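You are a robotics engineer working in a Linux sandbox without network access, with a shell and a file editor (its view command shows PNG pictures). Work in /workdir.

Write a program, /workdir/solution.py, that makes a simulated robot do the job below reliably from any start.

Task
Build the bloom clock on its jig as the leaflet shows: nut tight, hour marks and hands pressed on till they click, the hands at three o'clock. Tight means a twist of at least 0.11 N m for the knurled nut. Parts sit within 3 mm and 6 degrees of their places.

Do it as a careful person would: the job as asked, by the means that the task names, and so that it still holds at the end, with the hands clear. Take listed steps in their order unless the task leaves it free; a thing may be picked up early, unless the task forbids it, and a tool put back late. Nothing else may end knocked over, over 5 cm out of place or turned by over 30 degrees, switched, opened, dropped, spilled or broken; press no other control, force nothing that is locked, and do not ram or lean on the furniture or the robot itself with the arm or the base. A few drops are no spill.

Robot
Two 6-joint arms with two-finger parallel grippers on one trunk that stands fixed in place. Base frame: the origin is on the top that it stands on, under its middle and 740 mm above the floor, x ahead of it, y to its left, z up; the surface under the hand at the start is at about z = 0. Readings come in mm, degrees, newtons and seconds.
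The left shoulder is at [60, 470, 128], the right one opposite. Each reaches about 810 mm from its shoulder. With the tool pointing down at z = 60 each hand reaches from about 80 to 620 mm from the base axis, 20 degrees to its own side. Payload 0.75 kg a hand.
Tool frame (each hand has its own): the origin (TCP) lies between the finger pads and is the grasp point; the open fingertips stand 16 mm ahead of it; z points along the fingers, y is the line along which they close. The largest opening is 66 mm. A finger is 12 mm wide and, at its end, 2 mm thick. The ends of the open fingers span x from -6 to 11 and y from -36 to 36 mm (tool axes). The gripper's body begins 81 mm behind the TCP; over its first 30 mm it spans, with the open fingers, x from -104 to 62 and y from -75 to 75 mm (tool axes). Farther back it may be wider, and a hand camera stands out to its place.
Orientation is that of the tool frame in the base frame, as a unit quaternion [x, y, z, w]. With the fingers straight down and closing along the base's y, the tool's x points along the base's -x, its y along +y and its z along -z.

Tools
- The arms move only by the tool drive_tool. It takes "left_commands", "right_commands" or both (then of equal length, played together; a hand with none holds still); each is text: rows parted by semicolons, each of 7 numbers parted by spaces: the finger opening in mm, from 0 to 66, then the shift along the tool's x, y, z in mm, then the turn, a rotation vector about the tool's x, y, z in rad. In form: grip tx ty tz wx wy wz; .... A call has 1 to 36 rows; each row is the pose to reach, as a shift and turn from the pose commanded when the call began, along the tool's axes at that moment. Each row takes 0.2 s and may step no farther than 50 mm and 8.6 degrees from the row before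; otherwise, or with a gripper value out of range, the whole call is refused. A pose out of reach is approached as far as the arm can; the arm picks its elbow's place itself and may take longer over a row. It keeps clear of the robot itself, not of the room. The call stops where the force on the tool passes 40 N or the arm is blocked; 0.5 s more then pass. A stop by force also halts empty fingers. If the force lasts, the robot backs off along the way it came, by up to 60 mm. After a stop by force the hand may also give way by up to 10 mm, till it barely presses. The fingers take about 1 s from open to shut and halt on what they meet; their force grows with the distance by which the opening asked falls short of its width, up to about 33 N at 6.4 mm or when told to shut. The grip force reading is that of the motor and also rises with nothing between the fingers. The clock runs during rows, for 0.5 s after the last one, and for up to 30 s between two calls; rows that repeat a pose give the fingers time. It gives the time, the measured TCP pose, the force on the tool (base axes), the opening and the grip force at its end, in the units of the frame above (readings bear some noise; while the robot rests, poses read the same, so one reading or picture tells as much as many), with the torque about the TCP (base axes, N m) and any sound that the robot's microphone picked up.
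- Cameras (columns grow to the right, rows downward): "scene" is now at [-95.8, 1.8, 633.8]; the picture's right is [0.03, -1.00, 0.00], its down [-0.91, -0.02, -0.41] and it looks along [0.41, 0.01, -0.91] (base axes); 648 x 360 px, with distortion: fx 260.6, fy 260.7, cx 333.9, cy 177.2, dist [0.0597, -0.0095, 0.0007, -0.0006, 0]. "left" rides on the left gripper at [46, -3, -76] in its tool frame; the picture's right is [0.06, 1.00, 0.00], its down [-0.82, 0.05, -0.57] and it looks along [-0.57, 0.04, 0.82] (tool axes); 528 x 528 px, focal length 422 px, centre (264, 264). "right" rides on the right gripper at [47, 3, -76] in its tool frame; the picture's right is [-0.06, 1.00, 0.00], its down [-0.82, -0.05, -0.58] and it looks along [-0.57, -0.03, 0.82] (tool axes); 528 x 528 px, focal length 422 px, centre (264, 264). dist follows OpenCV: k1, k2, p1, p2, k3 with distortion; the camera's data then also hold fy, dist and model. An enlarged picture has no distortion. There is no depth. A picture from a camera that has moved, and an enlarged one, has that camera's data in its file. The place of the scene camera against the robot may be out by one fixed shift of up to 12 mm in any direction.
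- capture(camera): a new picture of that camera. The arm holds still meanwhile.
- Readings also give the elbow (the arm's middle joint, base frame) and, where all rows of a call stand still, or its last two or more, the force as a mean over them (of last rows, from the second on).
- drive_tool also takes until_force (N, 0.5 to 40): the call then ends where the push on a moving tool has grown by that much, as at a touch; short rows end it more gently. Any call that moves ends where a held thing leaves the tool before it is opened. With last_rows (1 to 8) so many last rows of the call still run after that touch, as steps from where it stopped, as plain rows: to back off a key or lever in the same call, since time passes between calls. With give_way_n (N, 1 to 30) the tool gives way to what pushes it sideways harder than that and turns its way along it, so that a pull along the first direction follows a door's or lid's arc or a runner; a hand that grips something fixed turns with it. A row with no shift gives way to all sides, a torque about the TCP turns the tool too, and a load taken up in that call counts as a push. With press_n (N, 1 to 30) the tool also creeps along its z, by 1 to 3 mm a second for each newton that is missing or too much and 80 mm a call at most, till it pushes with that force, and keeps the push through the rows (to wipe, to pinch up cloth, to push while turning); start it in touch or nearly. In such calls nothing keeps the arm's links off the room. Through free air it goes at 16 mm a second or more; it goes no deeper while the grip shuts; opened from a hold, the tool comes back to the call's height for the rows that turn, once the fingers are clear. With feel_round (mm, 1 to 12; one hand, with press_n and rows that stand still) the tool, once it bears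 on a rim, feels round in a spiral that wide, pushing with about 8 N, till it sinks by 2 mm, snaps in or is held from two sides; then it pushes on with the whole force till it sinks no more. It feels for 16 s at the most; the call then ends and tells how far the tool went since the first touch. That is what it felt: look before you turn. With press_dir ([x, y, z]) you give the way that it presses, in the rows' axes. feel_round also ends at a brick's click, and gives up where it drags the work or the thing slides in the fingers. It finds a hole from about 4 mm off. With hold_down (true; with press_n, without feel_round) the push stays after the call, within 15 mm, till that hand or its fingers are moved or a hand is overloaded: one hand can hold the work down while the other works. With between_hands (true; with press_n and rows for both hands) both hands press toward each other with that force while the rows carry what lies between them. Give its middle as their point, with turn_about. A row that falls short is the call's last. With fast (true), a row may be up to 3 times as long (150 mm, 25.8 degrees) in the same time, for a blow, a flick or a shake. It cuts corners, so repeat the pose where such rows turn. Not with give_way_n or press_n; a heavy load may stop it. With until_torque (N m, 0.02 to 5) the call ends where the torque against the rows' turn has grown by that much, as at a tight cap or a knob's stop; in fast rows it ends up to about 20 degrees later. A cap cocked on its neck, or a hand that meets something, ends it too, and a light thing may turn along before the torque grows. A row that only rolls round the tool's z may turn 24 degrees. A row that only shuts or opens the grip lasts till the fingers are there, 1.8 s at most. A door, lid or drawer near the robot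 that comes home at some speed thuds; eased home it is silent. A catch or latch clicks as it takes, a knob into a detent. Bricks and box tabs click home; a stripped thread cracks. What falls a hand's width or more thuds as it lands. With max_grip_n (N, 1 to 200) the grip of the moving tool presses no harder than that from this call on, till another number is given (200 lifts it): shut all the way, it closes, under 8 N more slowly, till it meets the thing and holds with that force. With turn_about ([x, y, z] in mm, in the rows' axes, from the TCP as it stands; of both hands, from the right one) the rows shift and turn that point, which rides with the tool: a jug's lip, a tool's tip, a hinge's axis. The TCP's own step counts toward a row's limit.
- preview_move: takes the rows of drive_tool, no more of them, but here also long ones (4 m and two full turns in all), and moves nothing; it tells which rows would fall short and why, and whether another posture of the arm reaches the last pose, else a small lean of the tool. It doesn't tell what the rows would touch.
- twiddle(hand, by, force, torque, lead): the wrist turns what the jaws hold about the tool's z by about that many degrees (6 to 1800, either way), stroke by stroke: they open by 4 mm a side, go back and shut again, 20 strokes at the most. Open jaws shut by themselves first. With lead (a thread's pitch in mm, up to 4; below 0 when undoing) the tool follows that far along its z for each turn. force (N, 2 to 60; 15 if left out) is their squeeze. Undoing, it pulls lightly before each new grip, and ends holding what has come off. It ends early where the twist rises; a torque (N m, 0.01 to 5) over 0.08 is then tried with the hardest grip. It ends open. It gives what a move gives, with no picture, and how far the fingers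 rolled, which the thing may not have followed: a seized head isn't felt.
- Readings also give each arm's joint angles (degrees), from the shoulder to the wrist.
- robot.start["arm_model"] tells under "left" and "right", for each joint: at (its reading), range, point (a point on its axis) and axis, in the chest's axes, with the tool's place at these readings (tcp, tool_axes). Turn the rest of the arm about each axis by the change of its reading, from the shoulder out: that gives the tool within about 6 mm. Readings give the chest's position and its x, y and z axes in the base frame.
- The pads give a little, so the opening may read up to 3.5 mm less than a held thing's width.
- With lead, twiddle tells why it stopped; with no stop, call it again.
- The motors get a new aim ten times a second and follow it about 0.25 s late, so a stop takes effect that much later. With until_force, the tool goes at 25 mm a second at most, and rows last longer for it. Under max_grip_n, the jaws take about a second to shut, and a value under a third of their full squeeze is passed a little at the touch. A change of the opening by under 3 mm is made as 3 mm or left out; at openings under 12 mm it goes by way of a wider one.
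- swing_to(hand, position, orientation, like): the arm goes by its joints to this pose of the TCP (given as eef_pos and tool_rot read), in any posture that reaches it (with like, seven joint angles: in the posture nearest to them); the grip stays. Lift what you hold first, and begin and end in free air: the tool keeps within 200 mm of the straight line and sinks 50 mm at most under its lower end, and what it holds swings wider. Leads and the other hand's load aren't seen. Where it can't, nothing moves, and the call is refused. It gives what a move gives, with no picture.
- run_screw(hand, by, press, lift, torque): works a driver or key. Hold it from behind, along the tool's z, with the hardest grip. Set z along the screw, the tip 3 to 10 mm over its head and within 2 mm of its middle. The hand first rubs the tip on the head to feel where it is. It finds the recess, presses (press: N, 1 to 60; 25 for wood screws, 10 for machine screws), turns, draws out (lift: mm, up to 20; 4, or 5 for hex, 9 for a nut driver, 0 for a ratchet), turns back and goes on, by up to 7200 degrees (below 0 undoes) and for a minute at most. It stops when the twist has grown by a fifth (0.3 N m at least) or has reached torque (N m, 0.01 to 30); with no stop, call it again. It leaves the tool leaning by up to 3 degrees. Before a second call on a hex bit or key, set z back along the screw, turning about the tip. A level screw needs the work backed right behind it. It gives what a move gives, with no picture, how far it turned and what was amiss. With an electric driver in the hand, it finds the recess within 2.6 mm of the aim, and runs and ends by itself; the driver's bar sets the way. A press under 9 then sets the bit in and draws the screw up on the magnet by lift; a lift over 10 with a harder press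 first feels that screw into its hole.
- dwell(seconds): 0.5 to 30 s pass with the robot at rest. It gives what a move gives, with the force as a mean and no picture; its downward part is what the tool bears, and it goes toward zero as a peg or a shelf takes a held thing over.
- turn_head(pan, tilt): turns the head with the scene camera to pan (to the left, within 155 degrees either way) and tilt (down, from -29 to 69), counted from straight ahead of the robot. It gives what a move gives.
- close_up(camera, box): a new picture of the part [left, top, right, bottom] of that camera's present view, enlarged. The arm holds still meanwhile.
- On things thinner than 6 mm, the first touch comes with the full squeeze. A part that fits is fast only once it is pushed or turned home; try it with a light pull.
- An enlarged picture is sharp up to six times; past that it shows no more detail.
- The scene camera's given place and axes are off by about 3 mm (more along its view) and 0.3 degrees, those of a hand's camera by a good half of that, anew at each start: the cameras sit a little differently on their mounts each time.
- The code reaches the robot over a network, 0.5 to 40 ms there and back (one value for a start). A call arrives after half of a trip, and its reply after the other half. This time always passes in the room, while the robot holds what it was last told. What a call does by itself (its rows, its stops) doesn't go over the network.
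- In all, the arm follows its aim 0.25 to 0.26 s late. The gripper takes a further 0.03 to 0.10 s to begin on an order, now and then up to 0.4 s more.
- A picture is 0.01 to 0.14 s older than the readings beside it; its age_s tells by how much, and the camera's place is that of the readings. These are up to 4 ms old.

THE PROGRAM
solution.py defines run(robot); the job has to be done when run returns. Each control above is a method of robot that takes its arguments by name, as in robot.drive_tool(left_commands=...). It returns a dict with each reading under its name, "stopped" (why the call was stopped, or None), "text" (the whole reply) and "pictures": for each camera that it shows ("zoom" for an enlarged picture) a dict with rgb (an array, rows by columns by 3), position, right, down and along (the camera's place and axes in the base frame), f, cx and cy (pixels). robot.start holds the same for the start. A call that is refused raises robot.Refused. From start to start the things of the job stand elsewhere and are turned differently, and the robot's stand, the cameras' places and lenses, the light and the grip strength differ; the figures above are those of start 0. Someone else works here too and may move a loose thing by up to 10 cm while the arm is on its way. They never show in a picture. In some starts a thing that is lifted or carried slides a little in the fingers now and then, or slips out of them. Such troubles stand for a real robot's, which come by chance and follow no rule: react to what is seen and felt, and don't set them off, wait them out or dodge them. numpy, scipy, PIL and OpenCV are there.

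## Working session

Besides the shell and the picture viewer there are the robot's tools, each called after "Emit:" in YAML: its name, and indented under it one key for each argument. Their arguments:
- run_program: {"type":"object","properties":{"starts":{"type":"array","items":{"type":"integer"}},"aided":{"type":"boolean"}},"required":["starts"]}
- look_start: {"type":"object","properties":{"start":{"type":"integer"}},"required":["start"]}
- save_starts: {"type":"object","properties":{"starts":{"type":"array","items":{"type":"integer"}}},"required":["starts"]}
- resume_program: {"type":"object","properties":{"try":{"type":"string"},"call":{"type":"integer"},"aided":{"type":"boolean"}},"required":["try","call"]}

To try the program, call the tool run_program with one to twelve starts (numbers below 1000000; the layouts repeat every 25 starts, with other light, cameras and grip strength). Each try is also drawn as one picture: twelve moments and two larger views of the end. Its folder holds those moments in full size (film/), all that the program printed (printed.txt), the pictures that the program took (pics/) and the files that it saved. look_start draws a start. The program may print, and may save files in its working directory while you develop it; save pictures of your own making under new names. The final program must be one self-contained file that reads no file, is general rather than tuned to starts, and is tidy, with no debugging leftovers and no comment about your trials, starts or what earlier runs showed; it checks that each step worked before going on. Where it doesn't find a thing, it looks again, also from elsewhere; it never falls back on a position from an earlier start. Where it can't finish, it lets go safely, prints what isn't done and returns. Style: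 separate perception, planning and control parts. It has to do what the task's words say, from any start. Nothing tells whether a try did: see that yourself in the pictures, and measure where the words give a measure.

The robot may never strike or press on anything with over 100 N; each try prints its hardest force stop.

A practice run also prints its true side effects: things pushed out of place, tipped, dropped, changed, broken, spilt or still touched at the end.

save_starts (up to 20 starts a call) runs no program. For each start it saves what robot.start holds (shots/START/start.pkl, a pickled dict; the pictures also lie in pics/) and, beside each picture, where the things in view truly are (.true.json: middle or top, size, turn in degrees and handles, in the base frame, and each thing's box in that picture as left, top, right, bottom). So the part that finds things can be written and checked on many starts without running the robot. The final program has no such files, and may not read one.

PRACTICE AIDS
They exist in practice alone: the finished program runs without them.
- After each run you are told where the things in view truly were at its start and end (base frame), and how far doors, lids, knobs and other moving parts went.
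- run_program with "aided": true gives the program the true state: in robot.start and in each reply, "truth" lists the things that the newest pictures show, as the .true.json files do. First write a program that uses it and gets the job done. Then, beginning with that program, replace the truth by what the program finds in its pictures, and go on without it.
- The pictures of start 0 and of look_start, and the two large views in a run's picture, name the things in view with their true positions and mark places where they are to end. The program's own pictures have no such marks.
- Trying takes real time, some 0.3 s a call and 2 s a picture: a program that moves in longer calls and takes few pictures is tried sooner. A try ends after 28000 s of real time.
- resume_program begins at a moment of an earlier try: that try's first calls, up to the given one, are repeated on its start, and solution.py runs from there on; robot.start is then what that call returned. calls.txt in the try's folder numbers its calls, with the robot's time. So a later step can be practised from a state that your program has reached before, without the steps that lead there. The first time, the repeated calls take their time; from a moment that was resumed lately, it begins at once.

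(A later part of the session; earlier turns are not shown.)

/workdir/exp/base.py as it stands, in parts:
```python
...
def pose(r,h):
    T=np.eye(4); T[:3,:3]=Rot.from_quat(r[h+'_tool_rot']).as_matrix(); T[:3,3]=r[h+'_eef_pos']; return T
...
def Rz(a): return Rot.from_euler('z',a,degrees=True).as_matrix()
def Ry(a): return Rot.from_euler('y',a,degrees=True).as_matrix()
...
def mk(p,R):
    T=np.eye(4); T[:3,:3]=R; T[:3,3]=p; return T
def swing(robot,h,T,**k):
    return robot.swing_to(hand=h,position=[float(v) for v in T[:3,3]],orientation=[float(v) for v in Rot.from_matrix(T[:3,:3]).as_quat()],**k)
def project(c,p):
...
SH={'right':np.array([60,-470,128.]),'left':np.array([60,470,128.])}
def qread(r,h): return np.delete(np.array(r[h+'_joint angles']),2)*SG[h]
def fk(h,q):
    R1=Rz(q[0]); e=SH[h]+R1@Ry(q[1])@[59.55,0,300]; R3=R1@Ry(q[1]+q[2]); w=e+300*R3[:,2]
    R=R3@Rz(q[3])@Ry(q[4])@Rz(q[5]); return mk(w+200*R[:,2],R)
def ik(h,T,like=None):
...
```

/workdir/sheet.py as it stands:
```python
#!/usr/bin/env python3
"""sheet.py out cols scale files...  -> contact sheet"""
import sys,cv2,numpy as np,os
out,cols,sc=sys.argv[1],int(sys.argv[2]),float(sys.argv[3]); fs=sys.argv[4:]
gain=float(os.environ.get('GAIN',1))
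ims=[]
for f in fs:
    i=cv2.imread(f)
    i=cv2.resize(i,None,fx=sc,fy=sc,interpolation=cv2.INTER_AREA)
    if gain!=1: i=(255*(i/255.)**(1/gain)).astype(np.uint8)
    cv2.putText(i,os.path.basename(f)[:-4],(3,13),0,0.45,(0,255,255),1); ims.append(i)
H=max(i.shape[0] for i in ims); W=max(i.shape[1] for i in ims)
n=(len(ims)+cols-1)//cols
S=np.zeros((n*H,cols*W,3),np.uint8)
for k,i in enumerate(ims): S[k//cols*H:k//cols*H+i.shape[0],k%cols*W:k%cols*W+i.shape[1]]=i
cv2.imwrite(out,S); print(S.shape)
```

Emit:
run_program:
  starts: [0,3,8]
  aided: true

```text
start 0: the program ran to its end; ended at 100 s after 120 calls; force stops 0; side effects: none; picture: runs/008_start0/film.png
truly, at the start (base frame, mm): clock movement middle [197.0, -165.0, 25.0], turned 7.0 degrees; rubber washer middle [353.0, -357.0, 23.0], turned -90.0 degrees; painted clock face middle [250.0, 177.0, 48.0], turned -124.0 degrees; knurled nut middle [252.0, -284.0, 5.0], turned -14.0 degrees; large hour mark middle [427.0, -141.0, 7.0], turned -92.0 degrees; small hour mark middle [233.0, -239.0, 7.0], turned -153.0 degrees; large hour mark middle [454.0, -228.0, 7.0], turned -1.0 degrees; small hour mark middle [317.0, -283.0, 14.0], turned -90.0 degrees; small hour mark middle [269.0, -338.0, 7.0], turned -66.0 degrees; large hour mark middle [494.0, -352.0, 7.0], turned 22.0 degrees; small hour mark middle [272.0, -184.0, 7.0], turned 124.0 degrees; small hour mark middle [353.0, -247.0, 14.0], turned -90.0 degrees; large hour mark middle [389.0, -319.0, 14.0], turned -90.0 degrees; small hour mark middle [353.0, -283.0, 14.0], turned -90.0 degrees; small hour mark middle [466.0, -282.0, 7.0], turned -144.0 degrees; hour hand middle [148.0, -296.0, 4.0], turned 35.0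 degrees
truly, at the end (base frame, mm): clock movement middle [197.0, -165.0, 25.0], turned 7.0 degrees; rubber washer middle [353.0, -357.0, 23.0], turned -90.0 degrees; painted clock face middle [250.0, 177.0, 48.0], turned -124.0 degrees; knurled nut middle [252.0, -284.0, 5.0], turned -14.0 degrees; large hour mark middle [427.0, -141.0, 7.0], turned -92.0 degrees; small hour mark middle [233.0, -239.0, 7.0], turned -153.0 degrees; large hour mark middle [454.0, -228.0, 7.0], turned -1.0 degrees; small hour mark middle [317.0, -283.0, 14.0], turned -90.0 degrees; small hour mark middle [269.0, -338.0, 7.0], turned -66.0 degrees; large hour mark middle [494.0, -352.0, 7.0], turned 22.0 degrees; small hour mark middle [272.0, -184.0, 7.0], turned 124.0 degrees; small hour mark middle [353.0, -247.0, 14.0], turned -90.0 degrees; large hour mark middle [389.0, -319.0, 14.0], turned -90.0 degrees; small hour mark middle [353.0, -283.0, 14.0], turned -90.0 degrees; small hour mark middle [466.0, -282.0, 7.0], turned -144.0 degrees; hour hand middle [148.0, -296.0, 4.0], turned 35.0 degrees

start 3: the program ran to its end; ended at 100 s after 120 calls; force stops 0; side effects: none; picture: runs/008_start3/film.png
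truly, at the start (base frame, mm): clock movement middle [188.0, -145.0, 25.0], turned -64.0 degrees; rubber washer middle [403.0, -357.0, 23.0], turned -90.0 degrees; painted clock face middle [311.0, 137.0, 48.0], turned -78.0 degrees; knurled nut middle [170.0, -266.0, 5.0], turned 155.0 degrees; large hour mark middle [484.0, -268.0, 7.0], turned -4.0 degrees; small hour mark middle [367.0, -247.0, 14.0], turned -90.0 degrees; large hour mark middle [439.0, -247.0, 14.0], turned -90.0 degrees; small hour mark middle [289.0, -257.0, 7.0], turned -180.0 degrees; large hour mark middle [485.0, -361.0, 7.0], turned 96.0 degrees; large hour mark middle [439.0, -319.0, 14.0], turned -90.0 degrees; small hour mark middle [320.0, -194.0, 7.0], turned 43.0 degrees; small hour mark middle [403.0, -319.0, 14.0], turned -90.0 degrees; hour hand middle [211.0, -318.0, 4.0], turned -35.0 degrees; minute hand middle [232.0, -512.0, 4.0], turned -26.0 degrees; oak frame strip middle [362.0, 463.0, 11.0], turned -179.0 degrees; oak frame strip middle [358.0, 515.0, 11.0], turned 0.0 degrees
truly, at the end (base frame, mm): clock movement middle [188.0, -145.0, 25.0], turned -64.0 degrees; rubber washer middle [403.0, -357.0, 23.0], turned -90.0 degrees; painted clock face middle [311.0, 137.0, 48.0], turned -78.0 degrees; knurled nut middle [170.0, -266.0, 5.0], turned 155.0 degrees; large hour mark middle [484.0, -268.0, 7.0], turned -4.0 degrees; small hour mark middle [367.0, -247.0, 14.0], turned -90.0 degrees; large hour mark middle [439.0, -247.0, 14.0], turned -90.0 degrees; small hour mark middle [289.0, -257.0, 7.0], turned -180.0 degrees; large hour mark middle [485.0, -361.0, 7.0], turned 96.0 degrees; large hour mark middle [439.0, -319.0, 14.0], turned -90.0 degrees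; small hour mark middle [320.0, -194.0, 7.0], turned 43.0 degrees; small hour mark middle [403.0, -319.0, 14.0], turned -90.0 degrees; hour hand middle [211.0, -318.0, 4.0], turned -35.0 degrees; minute hand middle [232.0, -512.0, 4.0], turned -26.0 degrees; face rest middle [311.0, 137.0, 23.0], turned -78.0 degrees; oak frame strip middle [362.0, 359.0, 11.0], turned -180.0 degrees

start 8: the program ran to its end; ended at 101 s after 120 calls; force stops 0; side effects: none; picture: runs/008_start8/film.png
truly, at the start (base frame, mm): clock movement middle [143.0, -185.0, 25.0], turned -144.0 degrees; rubber washer middle [353.0, -357.0, 23.0], turned -90.0 degrees; painted clock face middle [267.0, 205.0, 48.0], turned -125.0 degrees; knurled nut middle [152.0, -262.0, 5.0], turned 68.0 degrees; large hour mark middle [377.0, -161.0, 7.0], turned 170.0 degrees; small hour mark middle [130.0, -91.0, 7.0], turned 121.0 degrees; small hour mark middle [215.0, -178.0, 7.0], turned -140.0 degrees; large hour mark middle [389.0, -247.0, 14.0], turned -90.0 degrees; small hour mark middle [284.0, -307.0, 6.0], turned 89.0 degrees; small hour mark middle [258.0, -231.0, 7.0], turned -6.0 degrees; large hour mark middle [389.0, -283.0, 14.0], turned -90.0 degrees; small hour mark middle [200.0, -119.0, 7.0], turned 111.0 degrees; small hour mark middle [353.0, -247.0, 14.0], turned -90.0 degrees; large hour mark middle [389.0, -319.0, 14.0], turned -90.0 degrees; small hour mark middle [240.0, -270.0, 7.0], turned -121.0 degrees; small hour mark middle [353.0, -319.0, 14.0], turned -90.0 degrees
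truly, at the end (base frame, mm): clock movement middle [143.0, -185.0, 25.0], turned -144.0 degrees; rubber washer middle [353.0, -357.0, 23.0], turned -90.0 degrees; painted clock face middle [267.0, 205.0, 48.0], turned -125.0 degrees; knurled nut middle [152.0, -262.0, 5.0], turned 68.0 degrees; large hour mark middle [377.0, -161.0, 7.0], turned 170.0 degrees; small hour mark middle [130.0, -91.0, 7.0], turned 121.0 degrees; small hour mark middle [215.0, -178.0, 7.0], turned -140.0 degrees; large hour mark middle [389.0, -247.0, 14.0], turned -90.0 degrees; small hour mark middle [284.0, -307.0, 6.0], turned 89.0 degrees; small hour mark middle [258.0, -231.0, 7.0], turned -6.0 degrees; large hour mark middle [389.0, -283.0, 14.0], turned -90.0 degrees; small hour mark middle [200.0, -119.0, 7.0], turned 111.0 degrees; small hour mark middle [353.0, -247.0, 14.0], turned -90.0 degrees; large hour mark middle [389.0, -319.0, 14.0], turned -90.0 degrees; small hour mark middle [240.0, -270.0, 7.0], turned -121.0 degrees; small hour mark middle [353.0, -319.0, 14.0], turned -90.0 degrees
```

```bash
cd /workdir; ./sheet.py tmp/a.png 5 0.5 $(ls runs/008_start0/pics/*left.png | sed -n '2,3p;25,42p')
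```

```text
(1056, 1320, 3)
```

View /workdir/tmp/a.png

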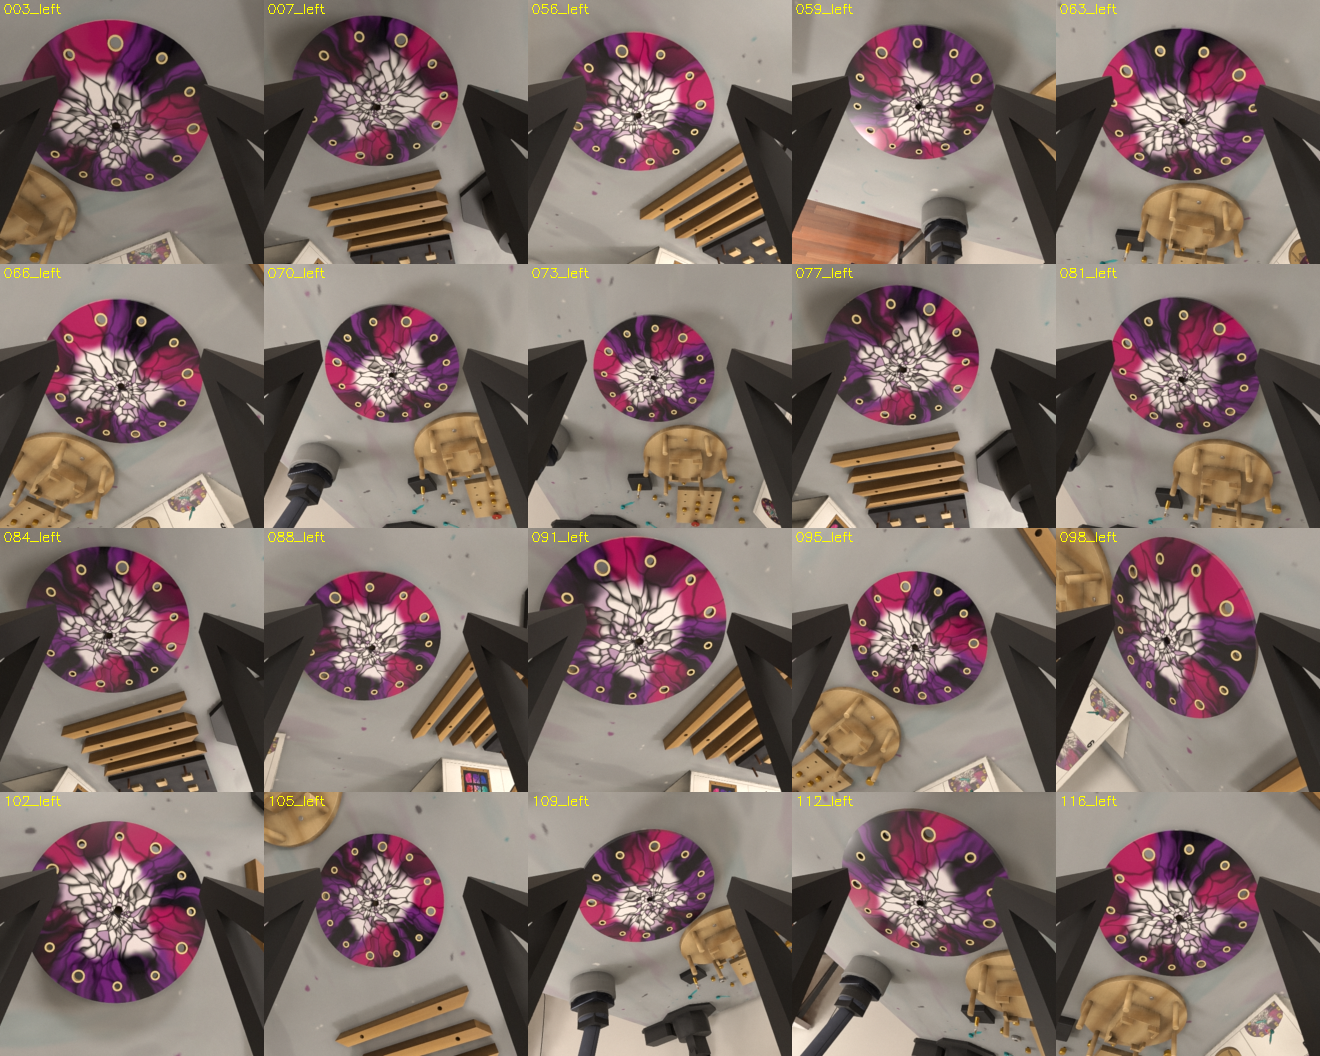

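```bash
cd /workdir; cat > exp/vis.py <<'EOF'
import json
def loadpic(f):
    c=json.load(open(f[:-4]+'.json')); c={k:(np.array(v) if isinstance(v,list) else v) for k,v in c.items()}
    c['rgb']=cv2.imread(f)[:,:,::-1].copy(); return c
def camT(c):
    R=np.c_[c['right'],c['down'],c['along']]; return mk(c['position'],Rot.from_matrix(R).as_matrix())
def proj(c,T,P):
    d=(np.asarray(P,float)-T[:3,3])@T[:3,:3]
    x=d[...,0]/d[...,2]; y=d[...,1]/d[...,2]
    if 'dist' in c:
        k=c['dist']; r2=x*x+y*y; s=1+k[0]*r2+k[1]*r2*r2; x,y=x*s,y*s
    return np.stack([c['cx']+c['f']*x,c['cy']+c['f']*y],-1)
def rect(c,T,F,half,res,img=None):
    # picture row = -x, col = -y of frame F
    n=int(2*half*res)+1; g=(np.arange(n)-(n-1)/2)/res
    Y,X=np.meshgrid(-g,-g); P=np.stack([X,Y,0*X],-1)@F[:3,:3].T+F[:3,3]
    uv=proj(c,T,P).astype(np.float32)-0.5
    return cv2.remap(c['rgb'] if img is None else img,uv[...,0],uv[...,1],cv2.INTER_LINEAR)
def grid(im,half,res,step=10):
    im=im.copy(); n=im.shape[0]; m=(n-1)/2
    for v in range(-int(half//step)*step,int(half)+1,step):
        p=int(round(m-v*res)); col=(0,255,255) if v==0 else (0,200,0)
        im[p:p+1,::4]=col; im[::4,p:p+1]=col
        if v%(2*step)==0: cv2.putText(im,str(v),(2,p-2),0,.35,(255,255,0)); cv2.putText(im,str(v),(p+2,10),0,.35,(255,255,0))
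    return im
def gam(i,g=1.6): return (255*(i/255.)**(1/g)).astype(np.uint8)
EOF
python3 - <<'EOF'
exec(open('/workdir/exp/base.py').read()); exec(open('/workdir/exp/vis.py').read())
c=loadpic('/workdir/runs/003_start0/pics/010_zoom.png'); T=camT(c)
im=rect(c,T,mk([250,177,51],Rz(-34)),105,4)
g=im[...,1].astype(float)-im[...,2]
m=((g>12)&(im[...,1]>70)).astype(np.uint8)
cs,hi=cv2.findContours(m,cv2.RETR_CCOMP,cv2.CHAIN_APPROX_NONE)
P=[]
for k,ct in enumerate(cs):
    if len(ct)>50 and len(ct)<250:
        (x,y),(a,b),_=cv2.fitEllipse(ct); print(hi[0][k][3]>=0, round((420-y)/4,2),round((420-x)/4,2),round(a/4,2),round(b/4,2))
        if hi[0][k][3]<0 and abs(a-b)<3: P.append([(420-y)/4,(420-x)/4])
P=np.array(P); s=np.linalg.lstsq(np.c_[2*P,np.ones(len(P))],(P**2).sum(1),rcond=None)[0]; print('circle',s[:2],np.sqrt(s[2]+s[:2]@s[:2]), np.sort(np.degrees(np.arctan2(*(P-s[:2]).T[::-1]))))
sat=cv2.cvtColor(im,cv2.COLOR_RGB2HSV); m=((sat[...,1]>60)|(sat[...,2]<45)).astype(np.uint8)
ct=max(cv2.findContours(m,cv2.RETR_EXTERNAL,cv2.CHAIN_APPROX_NONE)[0],key=len); print(np.array(cv2.fitEllipse(ct)[1])/4)
c2=loadpic('/workdir/runs/003_start0/pics/009_zoom.png')
im2=rect(c2,camT(c2),mk([325,-60,12],np.eye(3)),105,4)
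cv2.imwrite('/workdir/tmp/a.png',np.hstack([grid(gam(im),105,4),grid(gam(im2),105,4)])[:,:,::-1])
EOF
```

```text
False -73.41 7.27 12.04 12.09
True -73.73 7.54 8.0 8.66
False -63.54 -30.48 9.03 9.15
True -63.45 -30.21 5.41 6.03
False -63.17 44.96 9.28 9.31
True -63.21 45.19 5.43 6.09
False -36.01 -58.16 9.17 9.25
True -36.09 -58.12 5.72 5.94
False -35.5 72.43 9.19 9.32
True -35.54 72.61 5.45 5.99
False 1.49 -68.41 11.91 12.29
True 0.97 -68.51 7.78 9.38
False 2.13 82.28 11.97 12.29
True 2.15 82.51 8.21 8.9
False 39.22 -58.61 9.1 9.19
True 39.21 -58.58 5.94 6.16
False 39.65 71.94 8.99 9.09
True 39.76 72.1 5.51 6.21
False 66.9 -31.15 9.18 9.22
True 66.86 -31.18 5.81 6.18
False 67.17 44.22 8.89 9.12
True 67.22 44.31 5.51 6.19
False 77.17 6.41 11.76 12.19
True 76.75 6.52 8.04 9.17
False 103.53 -103.75 2.91 5.37
circle [1.85 6.89] 75.32445009781473 [-150.25 -120.2   -90.27  -60.29  -30.32   -0.37   29.75   59.83   89.79  119.67  149.65  179.71]
[182.38 185.96]
```

View /workdir/tmp/a.png

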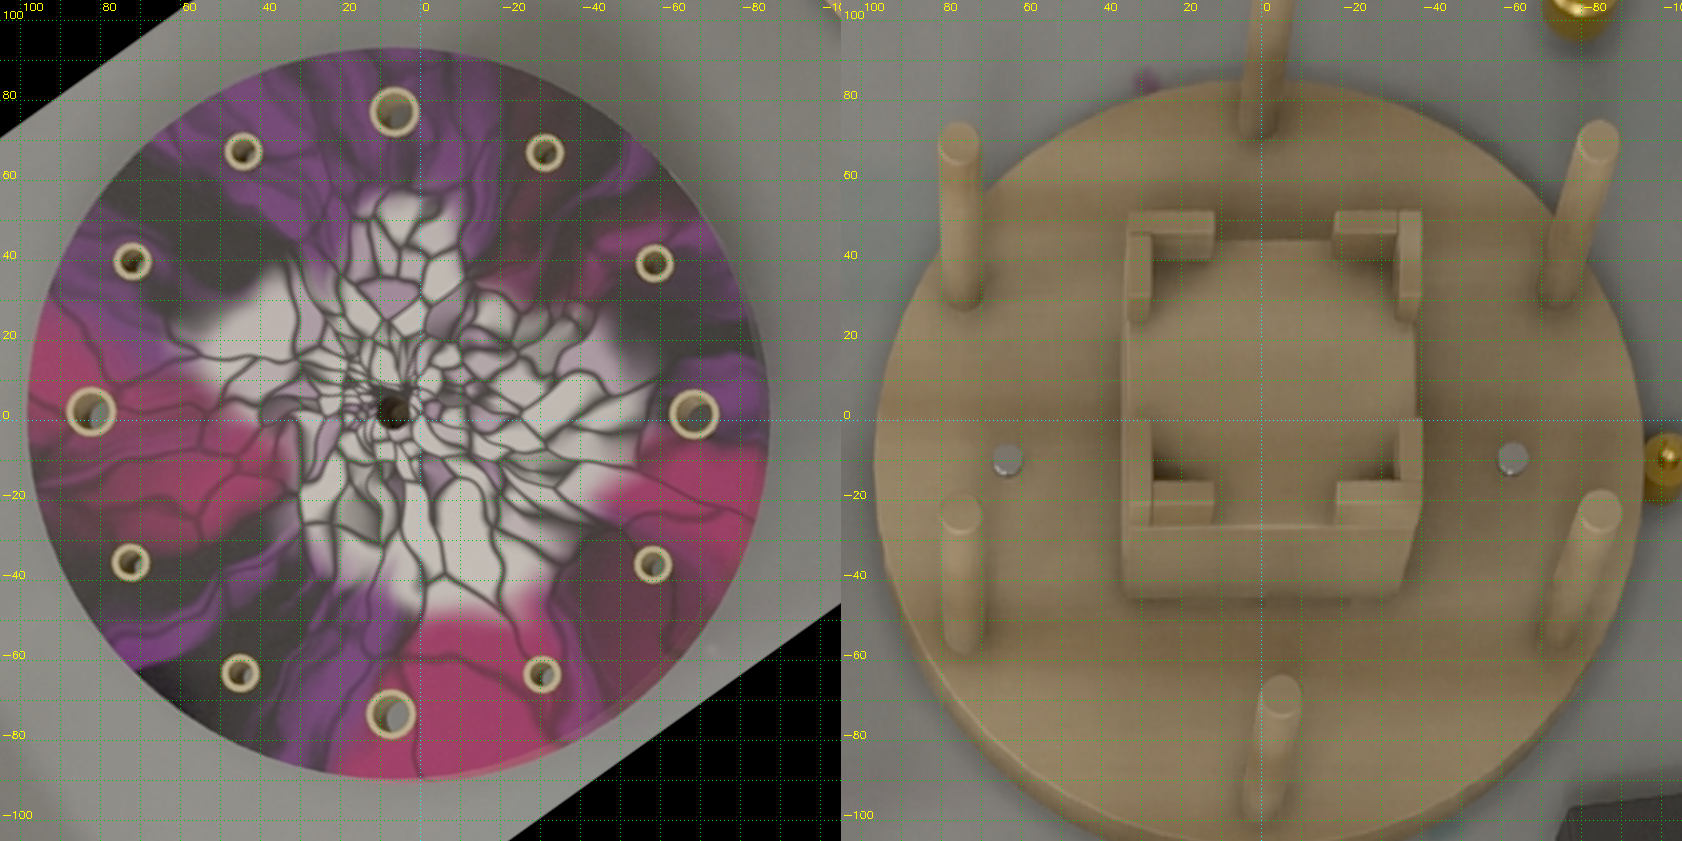

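```bash
cd /workdir; cat > exp/rings.py <<'EOF'
from scipy.optimize import least_squares
RH=74.0
HOLES=np.array([[RH*np.cos(-k*np.pi/6),RH*np.sin(-k*np.pi/6),0] for k in range(12)])
def ringk(r0,r1,res,half):
    g=np.arange(-int(half*res),int(half*res)+1)/res; r=np.hypot(*np.meshgrid(g,g))
    on=np.clip((r-r0)*res+.5,0,1)*np.clip((r1-r)*res+.5,0,1); out=np.clip((r-r1)*res+.5,0,1)*np.clip((r1+1.3-r)*res+.5,0,1)
    return (on/on.sum()-out/out.sum()).astype(np.float32)
def sub(s):
    i,j=np.unravel_index(np.argmax(s),s.shape); d=[0,0]
    if 0<i<s.shape[0]-1 and 0<j<s.shape[1]-1:
        d=[.5*(s[i-1,j]-s[i+1,j])/(s[i-1,j]-2*s[i,j]+s[i+1,j]-1e-9),.5*(s[i,j-1]-s[i,j+1])/(s[i,j-1]-2*s[i,j]+s[i,j+1]-1e-9)]
    return np.array([i+d[0],j+d[1]]),s[i,j]
def expm(x): return mk(x[:3],Rot.from_rotvec(x[3:]).as_matrix())
def fitface(c,T,F):
    rgb=c['rgb'].astype(np.float32); feat=rgb[...,1]-rgb[...,2]+0.25*rgb[...,1]
    im=rect(c,T,F,125,1.5,feat); r=[np.clip(cv2.filter2D(im,-1,ringk(a,b,1.5,8)),-5,25) for a,b in((4.4,6),(2.9,4.5))]
    r=[cv2.dilate(x,np.ones((5,5))) for x in r]
    best=None
    for a in np.arange(-6,6.1,1.5):
      for sc in (.92,.96,1,1.04,1.08):
        acc=0
        for k,p in enumerate(sc*HOLES@Rz(a).T):
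            i,j=int(round(187-p[0]*1.5)),int(round(187-p[1]*1.5)); acc=acc+r[k%3>0][i-60:i+61,j-60:j+61]
        acc=cv2.GaussianBlur(acc,(0,0),1); ij,s=sub(acc)
        if best is None or s>best[0]: best=(s,a,-(ij-60)/1.5,sc)
    G=F@mk([*best[2],0],Rz(best[1])); G[:3,3]=T[:3,3]+(G[:3,3]-T[:3,3])/best[3]; F=G
    for reach in (4,2,1):
        uv=[];ok=[];sc=[]
        for k,p in enumerate(HOLES):
            H=F@mk(p,np.eye(3)); im=rect(c,T,H,8+reach,4,feat)
            s=cv2.matchTemplate(im,ringk(*((4.4,6),(2.9,4.5))[k%3>0],4,8),cv2.TM_CCORR); ij,v=sub(s)
            d=-(ij-reach*4)/4; uv.append(proj(c,T,H[:3,:3]@[*d,0]+H[:3,3])); sc.append(v)
        uv=np.array(uv); sc=np.array(sc); ok=sc>0.7*np.median(sc)
        def res(x):
            G=F@expm(x); return (proj(c,T,HOLES[ok]@G[:3,:3].T+G[:3,3])-uv[ok]).ravel()
        s=least_squares(res,np.zeros(6),loss='cauchy',f_scale=reach*.25); F=F@expm(s.x)
    good=np.hypot(*s.fun.reshape(-1,2).T)<.6
    return F,HOLES[ok][good],uv[ok][good],np.sqrt(np.mean(s.fun.reshape(-1,2)[good]**2))
EOF
python3 - <<'EOF'
for f in ('base','vis','rings'): exec(open(f'/workdir/exp/{f}.py').read())
for s in (0,3,8):
    face,log=pickle.load(open(f'/workdir/runs/008_start{s}/log.pkl','rb'))
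    F0=mk(np.array(face['centre'])+[0,0,3],Rz(face['yaw']+90)); out=[]
    for tag,r,c,Tc in log:
        T=camT(c); F,X,uv,rms=fitface(c,T,F0)
        Ttrue=F0@np.linalg.inv(F)@T; tool=pose(r,'left'); tt=Ttrue@np.linalg.inv(T)@tool
        if s==0: print(tag,len(X),round(rms,2),'dp',tt[:3,3]-tool[:3,3],'drot',np.degrees(Rot.from_matrix(tt[:3,:3]@tool[:3,:3].T).as_rotvec()),'q',qread(r,'left'))
        c={k:v for k,v in c.items() if k!='rgb'}
        out.append((tag,r,c,Tc,X,uv,rms,tt))
    pickle.dump((F0,out),open(f'/workdir/tmp/cal{s}.pkl','wb'))
EOF
```

```text
pose 10 0.04 dp [ 2.93  5.3  -2.34] drot [0.02 2.29 6.32] q [-59.8  -9.4 115.8  -0.   75.2 -17.9]
pose 9 0.05 dp [ 2.37 10.16 -1.07] drot [0.24 2.59 5.91] q [ -66.4    8.1   88.     0.1   84.5 -133.2]
sweep 10 0.05 dp [ 2.37 10.27 -1.1 ] drot [0.28 2.58 5.94] q [ -66.4    8.4   88.     0.1   84.6 -133.2]
sweep 9 0.05 dp [ 2.18 10.04 -1.04] drot [0.28 2.47 5.94] q [ -66.3    8.8   88.     0.4   85.1 -133.2]
sweep 9 0.04 dp [ 2.32 10.3  -0.96] drot [0.24 2.41 5.98] q [ -66.1    9.3   88.1    0.7   85.5 -132.6]
sweep 9 0.05 dp [ 2.15 10.28 -0.94] drot [0.26 2.35 6.02] q [ -66.     9.7   88.2    1.    85.7 -132.5]
sweep 9 0.06 dp [ 2.24 10.09 -0.85] drot [0.29 2.25 5.99] q [ -65.9   10.    88.7    1.3   85.8 -132.5]
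sweep 9 0.05 dp [ 2.15 10.21 -0.81] drot [0.27 2.17 6.04] q [ -65.8   10.4   88.9    1.7   86.1 -132. ]
sweep 10 0.14 dp [ 1.96 10.25 -0.64] drot [0.31 2.19 6.07] q [ -65.8   10.4   88.9    1.6   86.2 -132. ]
sweep 9 0.06 dp [ 1.97 10.24 -0.72] drot [0.33 2.22 6.05] q [ -65.8   10.4   88.9    1.2   86.2 -132.5]
sweep 9 0.05 dp [ 2.28 10.51 -1.01] drot [0.35 2.29 6.03] q [ -65.9   10.4   88.8    0.8   85.9 -132.6]
sweep 10 0.06 dp [ 2.19 10.21 -0.57] drot [0.36 2.32 6.02] q [ -66.1   10.4   88.7    0.7   85.5 -132.7]
sweep 10 0.05 dp [ 2.08 10.05 -0.88] drot [0.32 2.38 6.02] q [ -66.2   10.3   88.6    0.5   85.2 -133.2]
sweep 10 0.05 dp [ 2.25 10.25 -1.18] drot [0.32 2.47 5.98] q [ -66.3    9.8   88.2   -0.    84.8 -133.3]
sweep 9 0.06 dp [ 2.22 10.33 -0.97] drot [0.31 2.53 5.96] q [ -66.4    9.5   87.9   -0.3   84.7 -133.8]
sweep 10 0.04 dp [ 2.6  10.13 -1.63] drot [0.42 2.65 5.92] q [ -66.6    9.1   87.3   -0.7   84.5 -134. ]
sweep 10 0.05 dp [ 2.39  9.96 -1.1 ] drot [0.29 2.73 5.88] q [ -66.7    8.8   87.3   -0.9   84.2 -134. ]
sweep 9 0.05 dp [ 2.46 10.24 -0.93] drot [0.3  2.69 5.89] q [ -66.7    8.8   87.2   -0.8   84.2 -134. ]
sweep 9 0.05 dp [ 2.49  9.95 -0.96] drot [0.27 2.66 5.88] q [ -66.7    8.8   87.3   -0.4   84.2 -134. ]
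sweep 9 0.04 dp [ 2.59 10.09 -1.04] drot [0.26 2.6  5.91] q [ -66.7    8.8   87.3   -0.    84.7 -134. ]
sweep 9 0.05 dp [ 2.46  9.94 -1.05] drot [0.26 2.56 5.92] q [ -66.4    8.7   87.6   -0.    84.7 -133.2]
sweep 10 0.04 dp [ 2.4  10.34 -1.05] drot [0.24 2.45 5.94] q [ -66.4    9.    87.8    0.6   85.2 -133.2]
sweep 9 0.05 dp [ 1.98 10.43 -1.02] drot [0.23 2.4  5.96] q [ -66.1    9.    88.3    0.8   85.2 -133. ]
pose 10 0.05 dp [ 3.55 10.03 -1.51] drot [0.51 2.45 5.89] q [ -70.9    3.1   92.8    0.1   85.6 -108.3]
pose 11 0.05 dp [-1.8   3.11 -1.51] drot [-0.94  2.44  5.86] q [-44.7   4.8  89.7   0.2  86.3 118.3]
pose 10 0.04 dp [ 0.85  2.26 -2.26] drot [-0.56  2.29  6.21] q [-49.7 -10.4 113.1  -0.   79.   38.3]
pose 10 0.04 dp [ 2.13  3.73 -2.79] drot [-0.21  2.33  6.08] q [-56.8 -14.6 114.6  -0.1  81.   -0. ]
pose 12 0.04 dp [-0.64  0.37 -1.98] drot [-1.1   2.28  5.75] q [-40.6  -8.5 100.2   0.1  88.8  78.6]
pose 11 0.05 dp [ 0.19  0.28 -2.79] drot [-1.07  2.17  5.57] q [-40.2 -14.4 101.1   0.3  94.4  59.9]
pose 9 0.04 dp [ 2.23  9.94 -1.25] drot [0.29 2.59 5.78] q [ -66.7    9.9   82.9   -0.1   88.4 -137. ]
pose 11 0.04 dp [-0.04  0.88 -1.22] drot [-0.44  2.1   5.92] q [-41.3  -3.6 101.7  -3.4  89.6  59.5]
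pose 11 0.08 dp [ 2.79 10.28 -1.47] drot [0.28 2.5  5.92] q [ -69.1    6.5   89.7    1.5   84.6 -128.7]
pose 10 0.05 dp [ 4.6   9.62 -0.56] drot [0.79 1.88 5.72] q [-72.2   5.8  87.3  -0.9  95.8 -90.7]
pose 10 0.06 dp [ 3.82  9.83 -0.54] drot [0.62 1.82 6.08] q [-68.    8.2  93.4   0.5  87.4 -94.3]
pose 12 0.04 dp [ 1.7   2.14 -0.8 ] drot [0.25 2.27 5.6 ] q [-45.6  -9.6 103.7  -9.1  95.4   5.9]
pose 11 0.05 dp [ 4.89  4.19 -3.5 ] drot [-1.15  5.13  5.3 ] q [-52.6 -36.3 147.5 -25.5  38.1 -46.3]
pose 10 0.04 dp [3.84 5.37 2.49] drot [1.86 1.74 4.87] q [-45.9  20.8  80.8 -19.5 109.7 -37.3]
pose 12 0.04 dp [ 1.52  5.51 -3.29] drot [-0.39  4.69  4.85] q [ -53.1  -25.7  116.8  -19.2   67.4 -100.3]
pose 11 0.05 dp [-0.64 -1.26 -1.48] drot [-2.18  3.31  5.63] q [-30.1 -22.  118.8 -10.4  69.7 101.3]
pose 11 0.04 dp [-0.59  0.32  1.73] drot [0.11 2.25 5.9 ] q [-35.6   9.9  94.9 -10.7  90.3  91.2]
pose 11 0.04 dp [ 1.87  4.14 -2.76] drot [-0.28  2.    6.15] q [-60.3 -12.6 113.1   4.4  82.6   3.9]
pose 10 0.05 dp [-0.66  3.79 -1.76] drot [-0.64  1.55  5.55] q [-48.8  13.8  73.8   7.2 102.3 103.9]
pose 11 0.05 dp [-0.78  1.98 -4.39] drot [-2.03  2.99  5.75] q [-46.9 -20.8 115.2   5.8  70.9  90.2]
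pose 9 0.1 dp [ 2.53  3.51 -3.33] drot [-1.34  3.41  6.41] q [-55.4 -26.2 137.9   3.6  49.6  21.8]
pose 10 0.06 dp [-0.38  0.27 -2.06] drot [-1.53  3.12  6.12] q [-40.3 -17.6 122.6  -5.9  64.3  80.9]
pose 10 0.03 dp [ 2.81  5.57 -2.96] drot [-0.16  2.34  6.31] q [-62.6 -13.8 118.6   2.7  74.1 -18.3]
pose 10 0.05 dp [ 0.26  4.46 -1.33] drot [-0.08  0.78  5.67] q [-54.1  20.2  75.9   9.1 105.4  83.6]
```

```bash
cd /workdir; cat > exp/fitcal.py <<'EOF'
for f in ('base','vis','rings'): exec(open(f'/workdir/exp/{f}.py').read())
def grav(h,q):
    # horizontal lever arms (m) of lumped masses about each joint
    R1=Rz(q[0]); S=SH[h]; e=S+R1@Ry(q[1])@[59.55,0,300]; R3=R1@Ry(q[1]+q[2]); w=e+300*R3[:,2]; R4=R3@Rz(q[3]); R=R4@Ry(q[4])@Rz(q[5])
    ms=[(.8,(S+e)/2+.2*(e-S),1),(.35,e+.35*(w-e),2),(.4,e+.85*(w-e),3),(.12,w+45*R[:,2],4),(.55,w+110*R[:,2]-10*R[:,0],5)]
    ax=[(S,[0,0,1]),(S,R1[:,1]),(e,R1[:,1]),(e,R3[:,2]),(w,R4[:,1]),(w,R[:,2])]
    return np.array([sum(np.cross((p-o)/1e3,[0,0,-9.81*m])@a for m,p,k in ms if k>=j) for j,(o,a) in enumerate(ax)])
import sys
for s in (0,3,8):
    F0,out=pickle.load(open(f'/workdir/tmp/cal{s}.pkl','rb')); h='left'
    qs=np.array([ik(h,pose(o[1],h),qread(o[1],h)) for o in out]); qc=np.array([ik(h,o[3],qread(o[1],h)) for o in out])
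    M=[np.linalg.inv(pose(o[1],h))@camT(o[2]) for o in out]; M=mk(np.mean([m[:3,3] for m in M],0),Rot.from_matrix([m[:3,:3] for m in M]).mean().as_matrix())
    qs=np.array([ik(h,camT(o[2])@np.linalg.inv(M),qread(o[1],h)) for o in out])
    G=np.array([grav(h,q) for q in qs]); Tt=[o[7]@M for o in out]
    D=qc-qs
    feats={'off':np.ones_like(qs),'grav':G,'lin':(qs-qs.mean(0))/57,'lag':D,'sin':np.sin(np.radians(qs)),'cos':np.cos(np.radians(qs)),'sin2':np.sin(2*np.radians(qs)),'cos2':np.cos(2*np.radians(qs)),'sg':np.tanh(G/.05)}
    for names in (['off'],['off','grav'],['off','grav','lag'],['off','grav','lin'],['off','grav','sg'],['off','grav','sin','cos'],['off','grav','lin','lag','sg']):
        def res(x,full=False):
            dq=sum(feats[n]*x[12+6*i:18+6*i] for i,n in enumerate(names)); E=[]
            Fm=expm(x[:6]*[1,1,1,.01,.01,.01]); Fm=F0@Fm@np.linalg.inv(F0); Cm=expm(x[6:12]*[1,1,1,.01,.01,.01])
            for q,T in zip(qs+dq,Tt):
                A=fk(h,q)@M@Cm@mk([0,0,0],np.eye(3)); B=Fm@T; tip=np.array([0,-10,200,1.])
                E.append([*(A@tip-B@tip)[:3],*np.degrees(Rot.from_matrix(A[:3,:3]@B[:3,:3].T).as_rotvec())])
            E=np.array(E)
            if full: return E
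            return np.r_[(E/[.2,.2,.2,.06,.06,.06]).ravel(),x[:12]/[.5,.5,.3,.02,.02,.5,1,1,1,.3,.3,.3],x[12:]/5]
        r=least_squares(res,np.zeros(12+6*len(names)),max_nfev=8); E=res(r.x,True)
        print(s,names,'rms',np.sqrt((E**2).mean(0)),'face',r.x[:6],'cam',r.x[6:12]); print('      ',*[f'{n} {r.x[12+6*i:18+6*i]}' for i,n in enumerate(names)])
EOF
time python3 exp/fitcal.py
```

```text
0 ['off'] rms [0.34 0.29 0.26 0.06 0.06 0.05] face [-2.42  0.51 -0.67 -0.01 -0.01  1.66] cam [ 0.99  0.59  3.64 -0.11  0.2   0.08]
       off [ 2.06 -0.56  0.67 -2.29  0.96 -4.56]
0 ['off', 'grav'] rms [0.33 0.28 0.26 0.06 0.06 0.05] face [-2.18  0.42 -0.25 -0.   -0.01  1.62] cam [ 0.99  0.91  3.17 -0.1   0.22  0.09]
       off [ 2.05 -0.44  1.08 -2.29  0.94 -4.54] grav [ 0.   -0.02 -0.13 -0.39 -0.08 -1.6 ]
0 ['off', 'grav', 'lag'] rms [0.3  0.28 0.27 0.06 0.06 0.05] face [-2.36  0.5  -0.29 -0.   -0.01  1.61] cam [ 1.    0.94  3.16 -0.1   0.21  0.09]
       off [ 2.04 -0.5   1.16 -2.29  0.92 -4.54] grav [ 0.   -0.01 -0.14 -0.28 -0.1  -1.51] lag [ 0.11 -0.01 -0.    0.06 -0.03  0.05]
0 ['off', 'grav', 'lin'] rms [0.3  0.27 0.26 0.06 0.07 0.05] face [-2.28  0.47  0.03 -0.   -0.    1.58] cam [ 1.02  1.12  2.69 -0.11  0.2   0.08]
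       off [ 2.05 -1.17  1.5  -2.29  0.88 -4.52] grav [-0.    0.14 -0.24  0.06 -0.34 -2.18] lin [-0.1  -0.96 -0.09  0.27 -0.2  -0.01]
0 ['off', 'grav', 'sg'] rms [0.32 0.28 0.27 0.06 0.07 0.05] face [-2.21  0.43 -0.27 -0.   -0.01  1.62] cam [ 0.98  0.91  3.14 -0.09  0.22  0.09]
       off [ 2.05 -0.22  0.55 -2.29  0.92 -4.54] grav [ 0.   -0.02 -0.13 -0.34  0.06 -1.17] sg [ 0.   -0.22  0.55 -0.01 -0.03 -0.03]
0 ['off', 'grav', 'sin', 'cos'] rms [0.28 0.26 0.26 0.06 0.07 0.05] face [-2.06  0.39  0.04  0.   -0.01  1.56] cam [ 1.06  1.03  2.82 -0.1   0.21  0.08]
       off [ 3.2  -1.41  1.36 -3.12  0.55 -4.52] grav [ 0.    0.19 -0.2  -0.11 -0.5  -1.25] sin [ 0.88 -1.27 -0.06  0.07  0.35 -0.02] cos [-0.81  0.08  0.05  0.84  0.33 -0.02]
0 ['off', 'grav', 'lin', 'lag', 'sg'] rms [0.28 0.28 0.26 0.06 0.06 0.05] face [-2.3   0.49  0.01 -0.   -0.    1.57] cam [ 1.06  1.18  2.58 -0.12  0.2   0.07]
       off [ 2.04 -0.56  0.77 -2.3   0.86 -4.51] grav [ 0.    0.13 -0.24  0.33 -0.33 -1.68] lin [-0.16 -0.91 -0.1   0.27 -0.17 -0.01] lag [ 0.11 -0.01  0.    0.04 -0.03  0.04] sg [-0.   -0.56  0.77 -0.02  0.   -0.02]
3 ['off'] rms [0.27 0.3  0.34 0.06 0.07 0.06] face [ 1.88 -3.55 -0.09  0.01 -0.07 -0.86] cam [-0.06 -0.08  0.48  0.03 -0.19 -0.12]
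       off [-0.71 -0.16  0.16  0.47 -1.6   3.63]
3 ['off', 'grav'] rms [0.24 0.3  0.32 0.05 0.06 0.05] face [ 1.58 -2.94 -0.01  0.03 -0.07 -0.79] cam [-0.09 -0.22  0.67  0.02 -0.21 -0.13]
       off [-0.72 -0.34  0.67  0.48 -1.57  3.58] grav [-0.    0.01 -0.12  0.59 -0.19  2.93]
3 ['off', 'grav', 'lag'] rms [0.23 0.29 0.33 0.05 0.06 0.05] face [ 1.58 -2.94 -0.02  0.03 -0.07 -0.8 ] cam [-0.08 -0.21  0.64  0.02 -0.21 -0.13]
       off [-0.72 -0.33  0.8   0.48 -1.58  3.59] grav [ 0.    0.01 -0.16  0.57 -0.18  2.82] lag [-0.    0.   -0.02  0.    0.02 -0.01]
3 ['off', 'grav', 'lin'] rms [0.24 0.29 0.3  0.06 0.06 0.05] face [ 1.3  -2.34  0.02  0.03 -0.05 -0.77] cam [-0.11 -0.05  0.22  0.01 -0.21 -0.13]
       off [-0.72  0.16  1.39  0.47 -1.71  3.58] grav [ 0.   -0.1  -0.26  0.86  0.21  1.82] lin [-0.    0.42 -0.21  0.19  0.01  0.01]
3 ['off', 'grav', 'sg'] rms [0.24 0.3  0.32 0.05 0.06 0.05] face [ 1.54 -2.88 -0.02  0.03 -0.06 -0.76] cam [-0.11 -0.21  0.71 -0.01 -0.21 -0.14]
       off [-0.72 -0.18  0.44  0.48 -1.57  3.56] grav [-0.    0.01 -0.18  0.26 -0.29 -0.16] sg [ 0.   -0.18  0.44  0.06  0.02  0.17]
3 ['off', 'grav', 'sin', 'cos'] rms [0.25 0.28 0.31 0.06 0.06 0.05] face [ 1.23 -2.21  0.05  0.03 -0.06 -0.74] cam [-0.16 -0.18  0.42  0.02 -0.23 -0.14]
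       off [-0.83 -0.62  1.72  0.76 -2.11  3.56] grav [ 0.   -0.05 -0.27  0.87  0.31  2.38] sin [-0.07  0.26 -0.35  0.15  0.46  0.01] cos [ 0.09  0.44  0.22 -0.29  0.06  0.01]
3 ['off', 'grav', 'lin', 'lag', 'sg'] rms [0.23 0.29 0.3  0.06 0.06 0.05] face [ 1.26 -2.27  0.06  0.03 -0.05 -0.76] cam [-0.13 -0.01  0.15 -0.02 -0.21 -0.13]
       off [-0.71  0.08  0.88  0.47 -1.72  3.57] grav [ 0.   -0.1  -0.36  0.54 -0.05 -1.09] lin [-0.01  0.39 -0.24  0.17 -0.03  0.  ] lag [-0.    0.   -0.02  0.    0.03 -0.02] sg [-0.    0.08  0.88  0.05  0.04  0.17]
8 ['off'] rms [0.34 0.3  0.51 0.08 0.08 0.06] face [-5.36  0.81  0.48  0.18 -0.07  2.64] cam [-1.04 -0.99  0.93 -0.21  0.06  0.09]
       off [ 2.6  -0.33 -0.14 -2.83  2.74 -1.92]
8 ['off', 'grav'] rms [0.34 0.3  0.49 0.08 0.08 0.06] face [-5.49  0.84  0.57  0.17 -0.06  2.67] cam [-1.07 -1.08  1.02 -0.25  0.04  0.08]
       off [ 2.62 -0.28  0.61 -2.84  2.77 -1.93] grav [-0.   -0.02 -0.23  0.39  0.1   2.23]
8 ['off', 'grav', 'lag'] rms [0.32 0.31 0.47 0.08 0.08 0.06] face [-5.68  0.9   0.59  0.15 -0.05  2.68] cam [-1.05 -1.01  0.91 -0.25  0.05  0.09]
       off [ 2.62 -0.3   0.78 -2.86  2.75 -1.91] grav [-0.   -0.02 -0.27  0.49  0.19  1.81] lag [ 0.07  0.01 -0.05  0.13  0.02 -0.05]
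8 ['off', 'grav', 'lin'] rms [0.33 0.33 0.36 0.07 0.07 0.07] face [-4.35  0.51  0.17  0.12 -0.04  2.63] cam [-1.03 -0.9  -0.14 -0.41  0.02  0.06]
       off [ 2.66  4.88 -2.1  -2.91  2.46 -1.83] grav [-0.   -1.17  0.61  2.5  -1.06 -2.18] lin [-0.68  5.92 -0.32  1.24 -0.37 -0.1 ]
8 ['off', 'grav', 'sg'] rms [0.34 0.29 0.49 0.08 0.08 0.06] face [-5.65  0.88  0.53  0.16 -0.06  2.7 ] cam [-1.11 -1.02  0.95 -0.27  0.03  0.07]
       off [ 2.62 -0.16  0.4  -2.83  2.74 -1.94] grav [-0.   -0.02 -0.27 -0.56  0.19 -2.18] sg [ 0.   -0.16  0.4   0.12 -0.01  0.21]
8 ['off', 'grav', 'sin', 'cos'] rms [0.33 0.32 0.37 0.07 0.07 0.07] face [-4.19  0.47  0.18  0.12 -0.04  2.59] cam [-0.97 -0.61 -0.61 -0.42  0.02  0.06]
       off [ 3.01  4.47 -1.93 -4.22  2.23 -1.87] grav [ 0.   -1.09  0.46  2.6  -0.95 -3.23] sin [-0.19  5.51  0.45  1.22  0.1  -0.23] cos [-0.88  0.21  0.19  1.36  0.3  -0.01]
8 ['off', 'grav', 'lin', 'lag', 'sg'] rms [0.32 0.33 0.34 0.07 0.07 0.07] face [-4.47  0.54  0.18  0.11 -0.03  2.66] cam [-1.03 -0.88 -0.17 -0.42  0.02  0.06]
       off [ 2.66  2.42 -0.99 -2.9   2.45 -1.84] grav [-0.   -1.17  0.59  1.52 -1.08 -3.46] lin [-0.69  5.88 -0.32  0.97 -0.36 -0.09] lag [ 0.06 -0.   -0.02  0.12  0.01 -0.02] sg [-0.    2.42 -0.99  0.08  0.02  0.08]
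real	0m27.965s
user	0m33.419s
sys	0m0.158s
```

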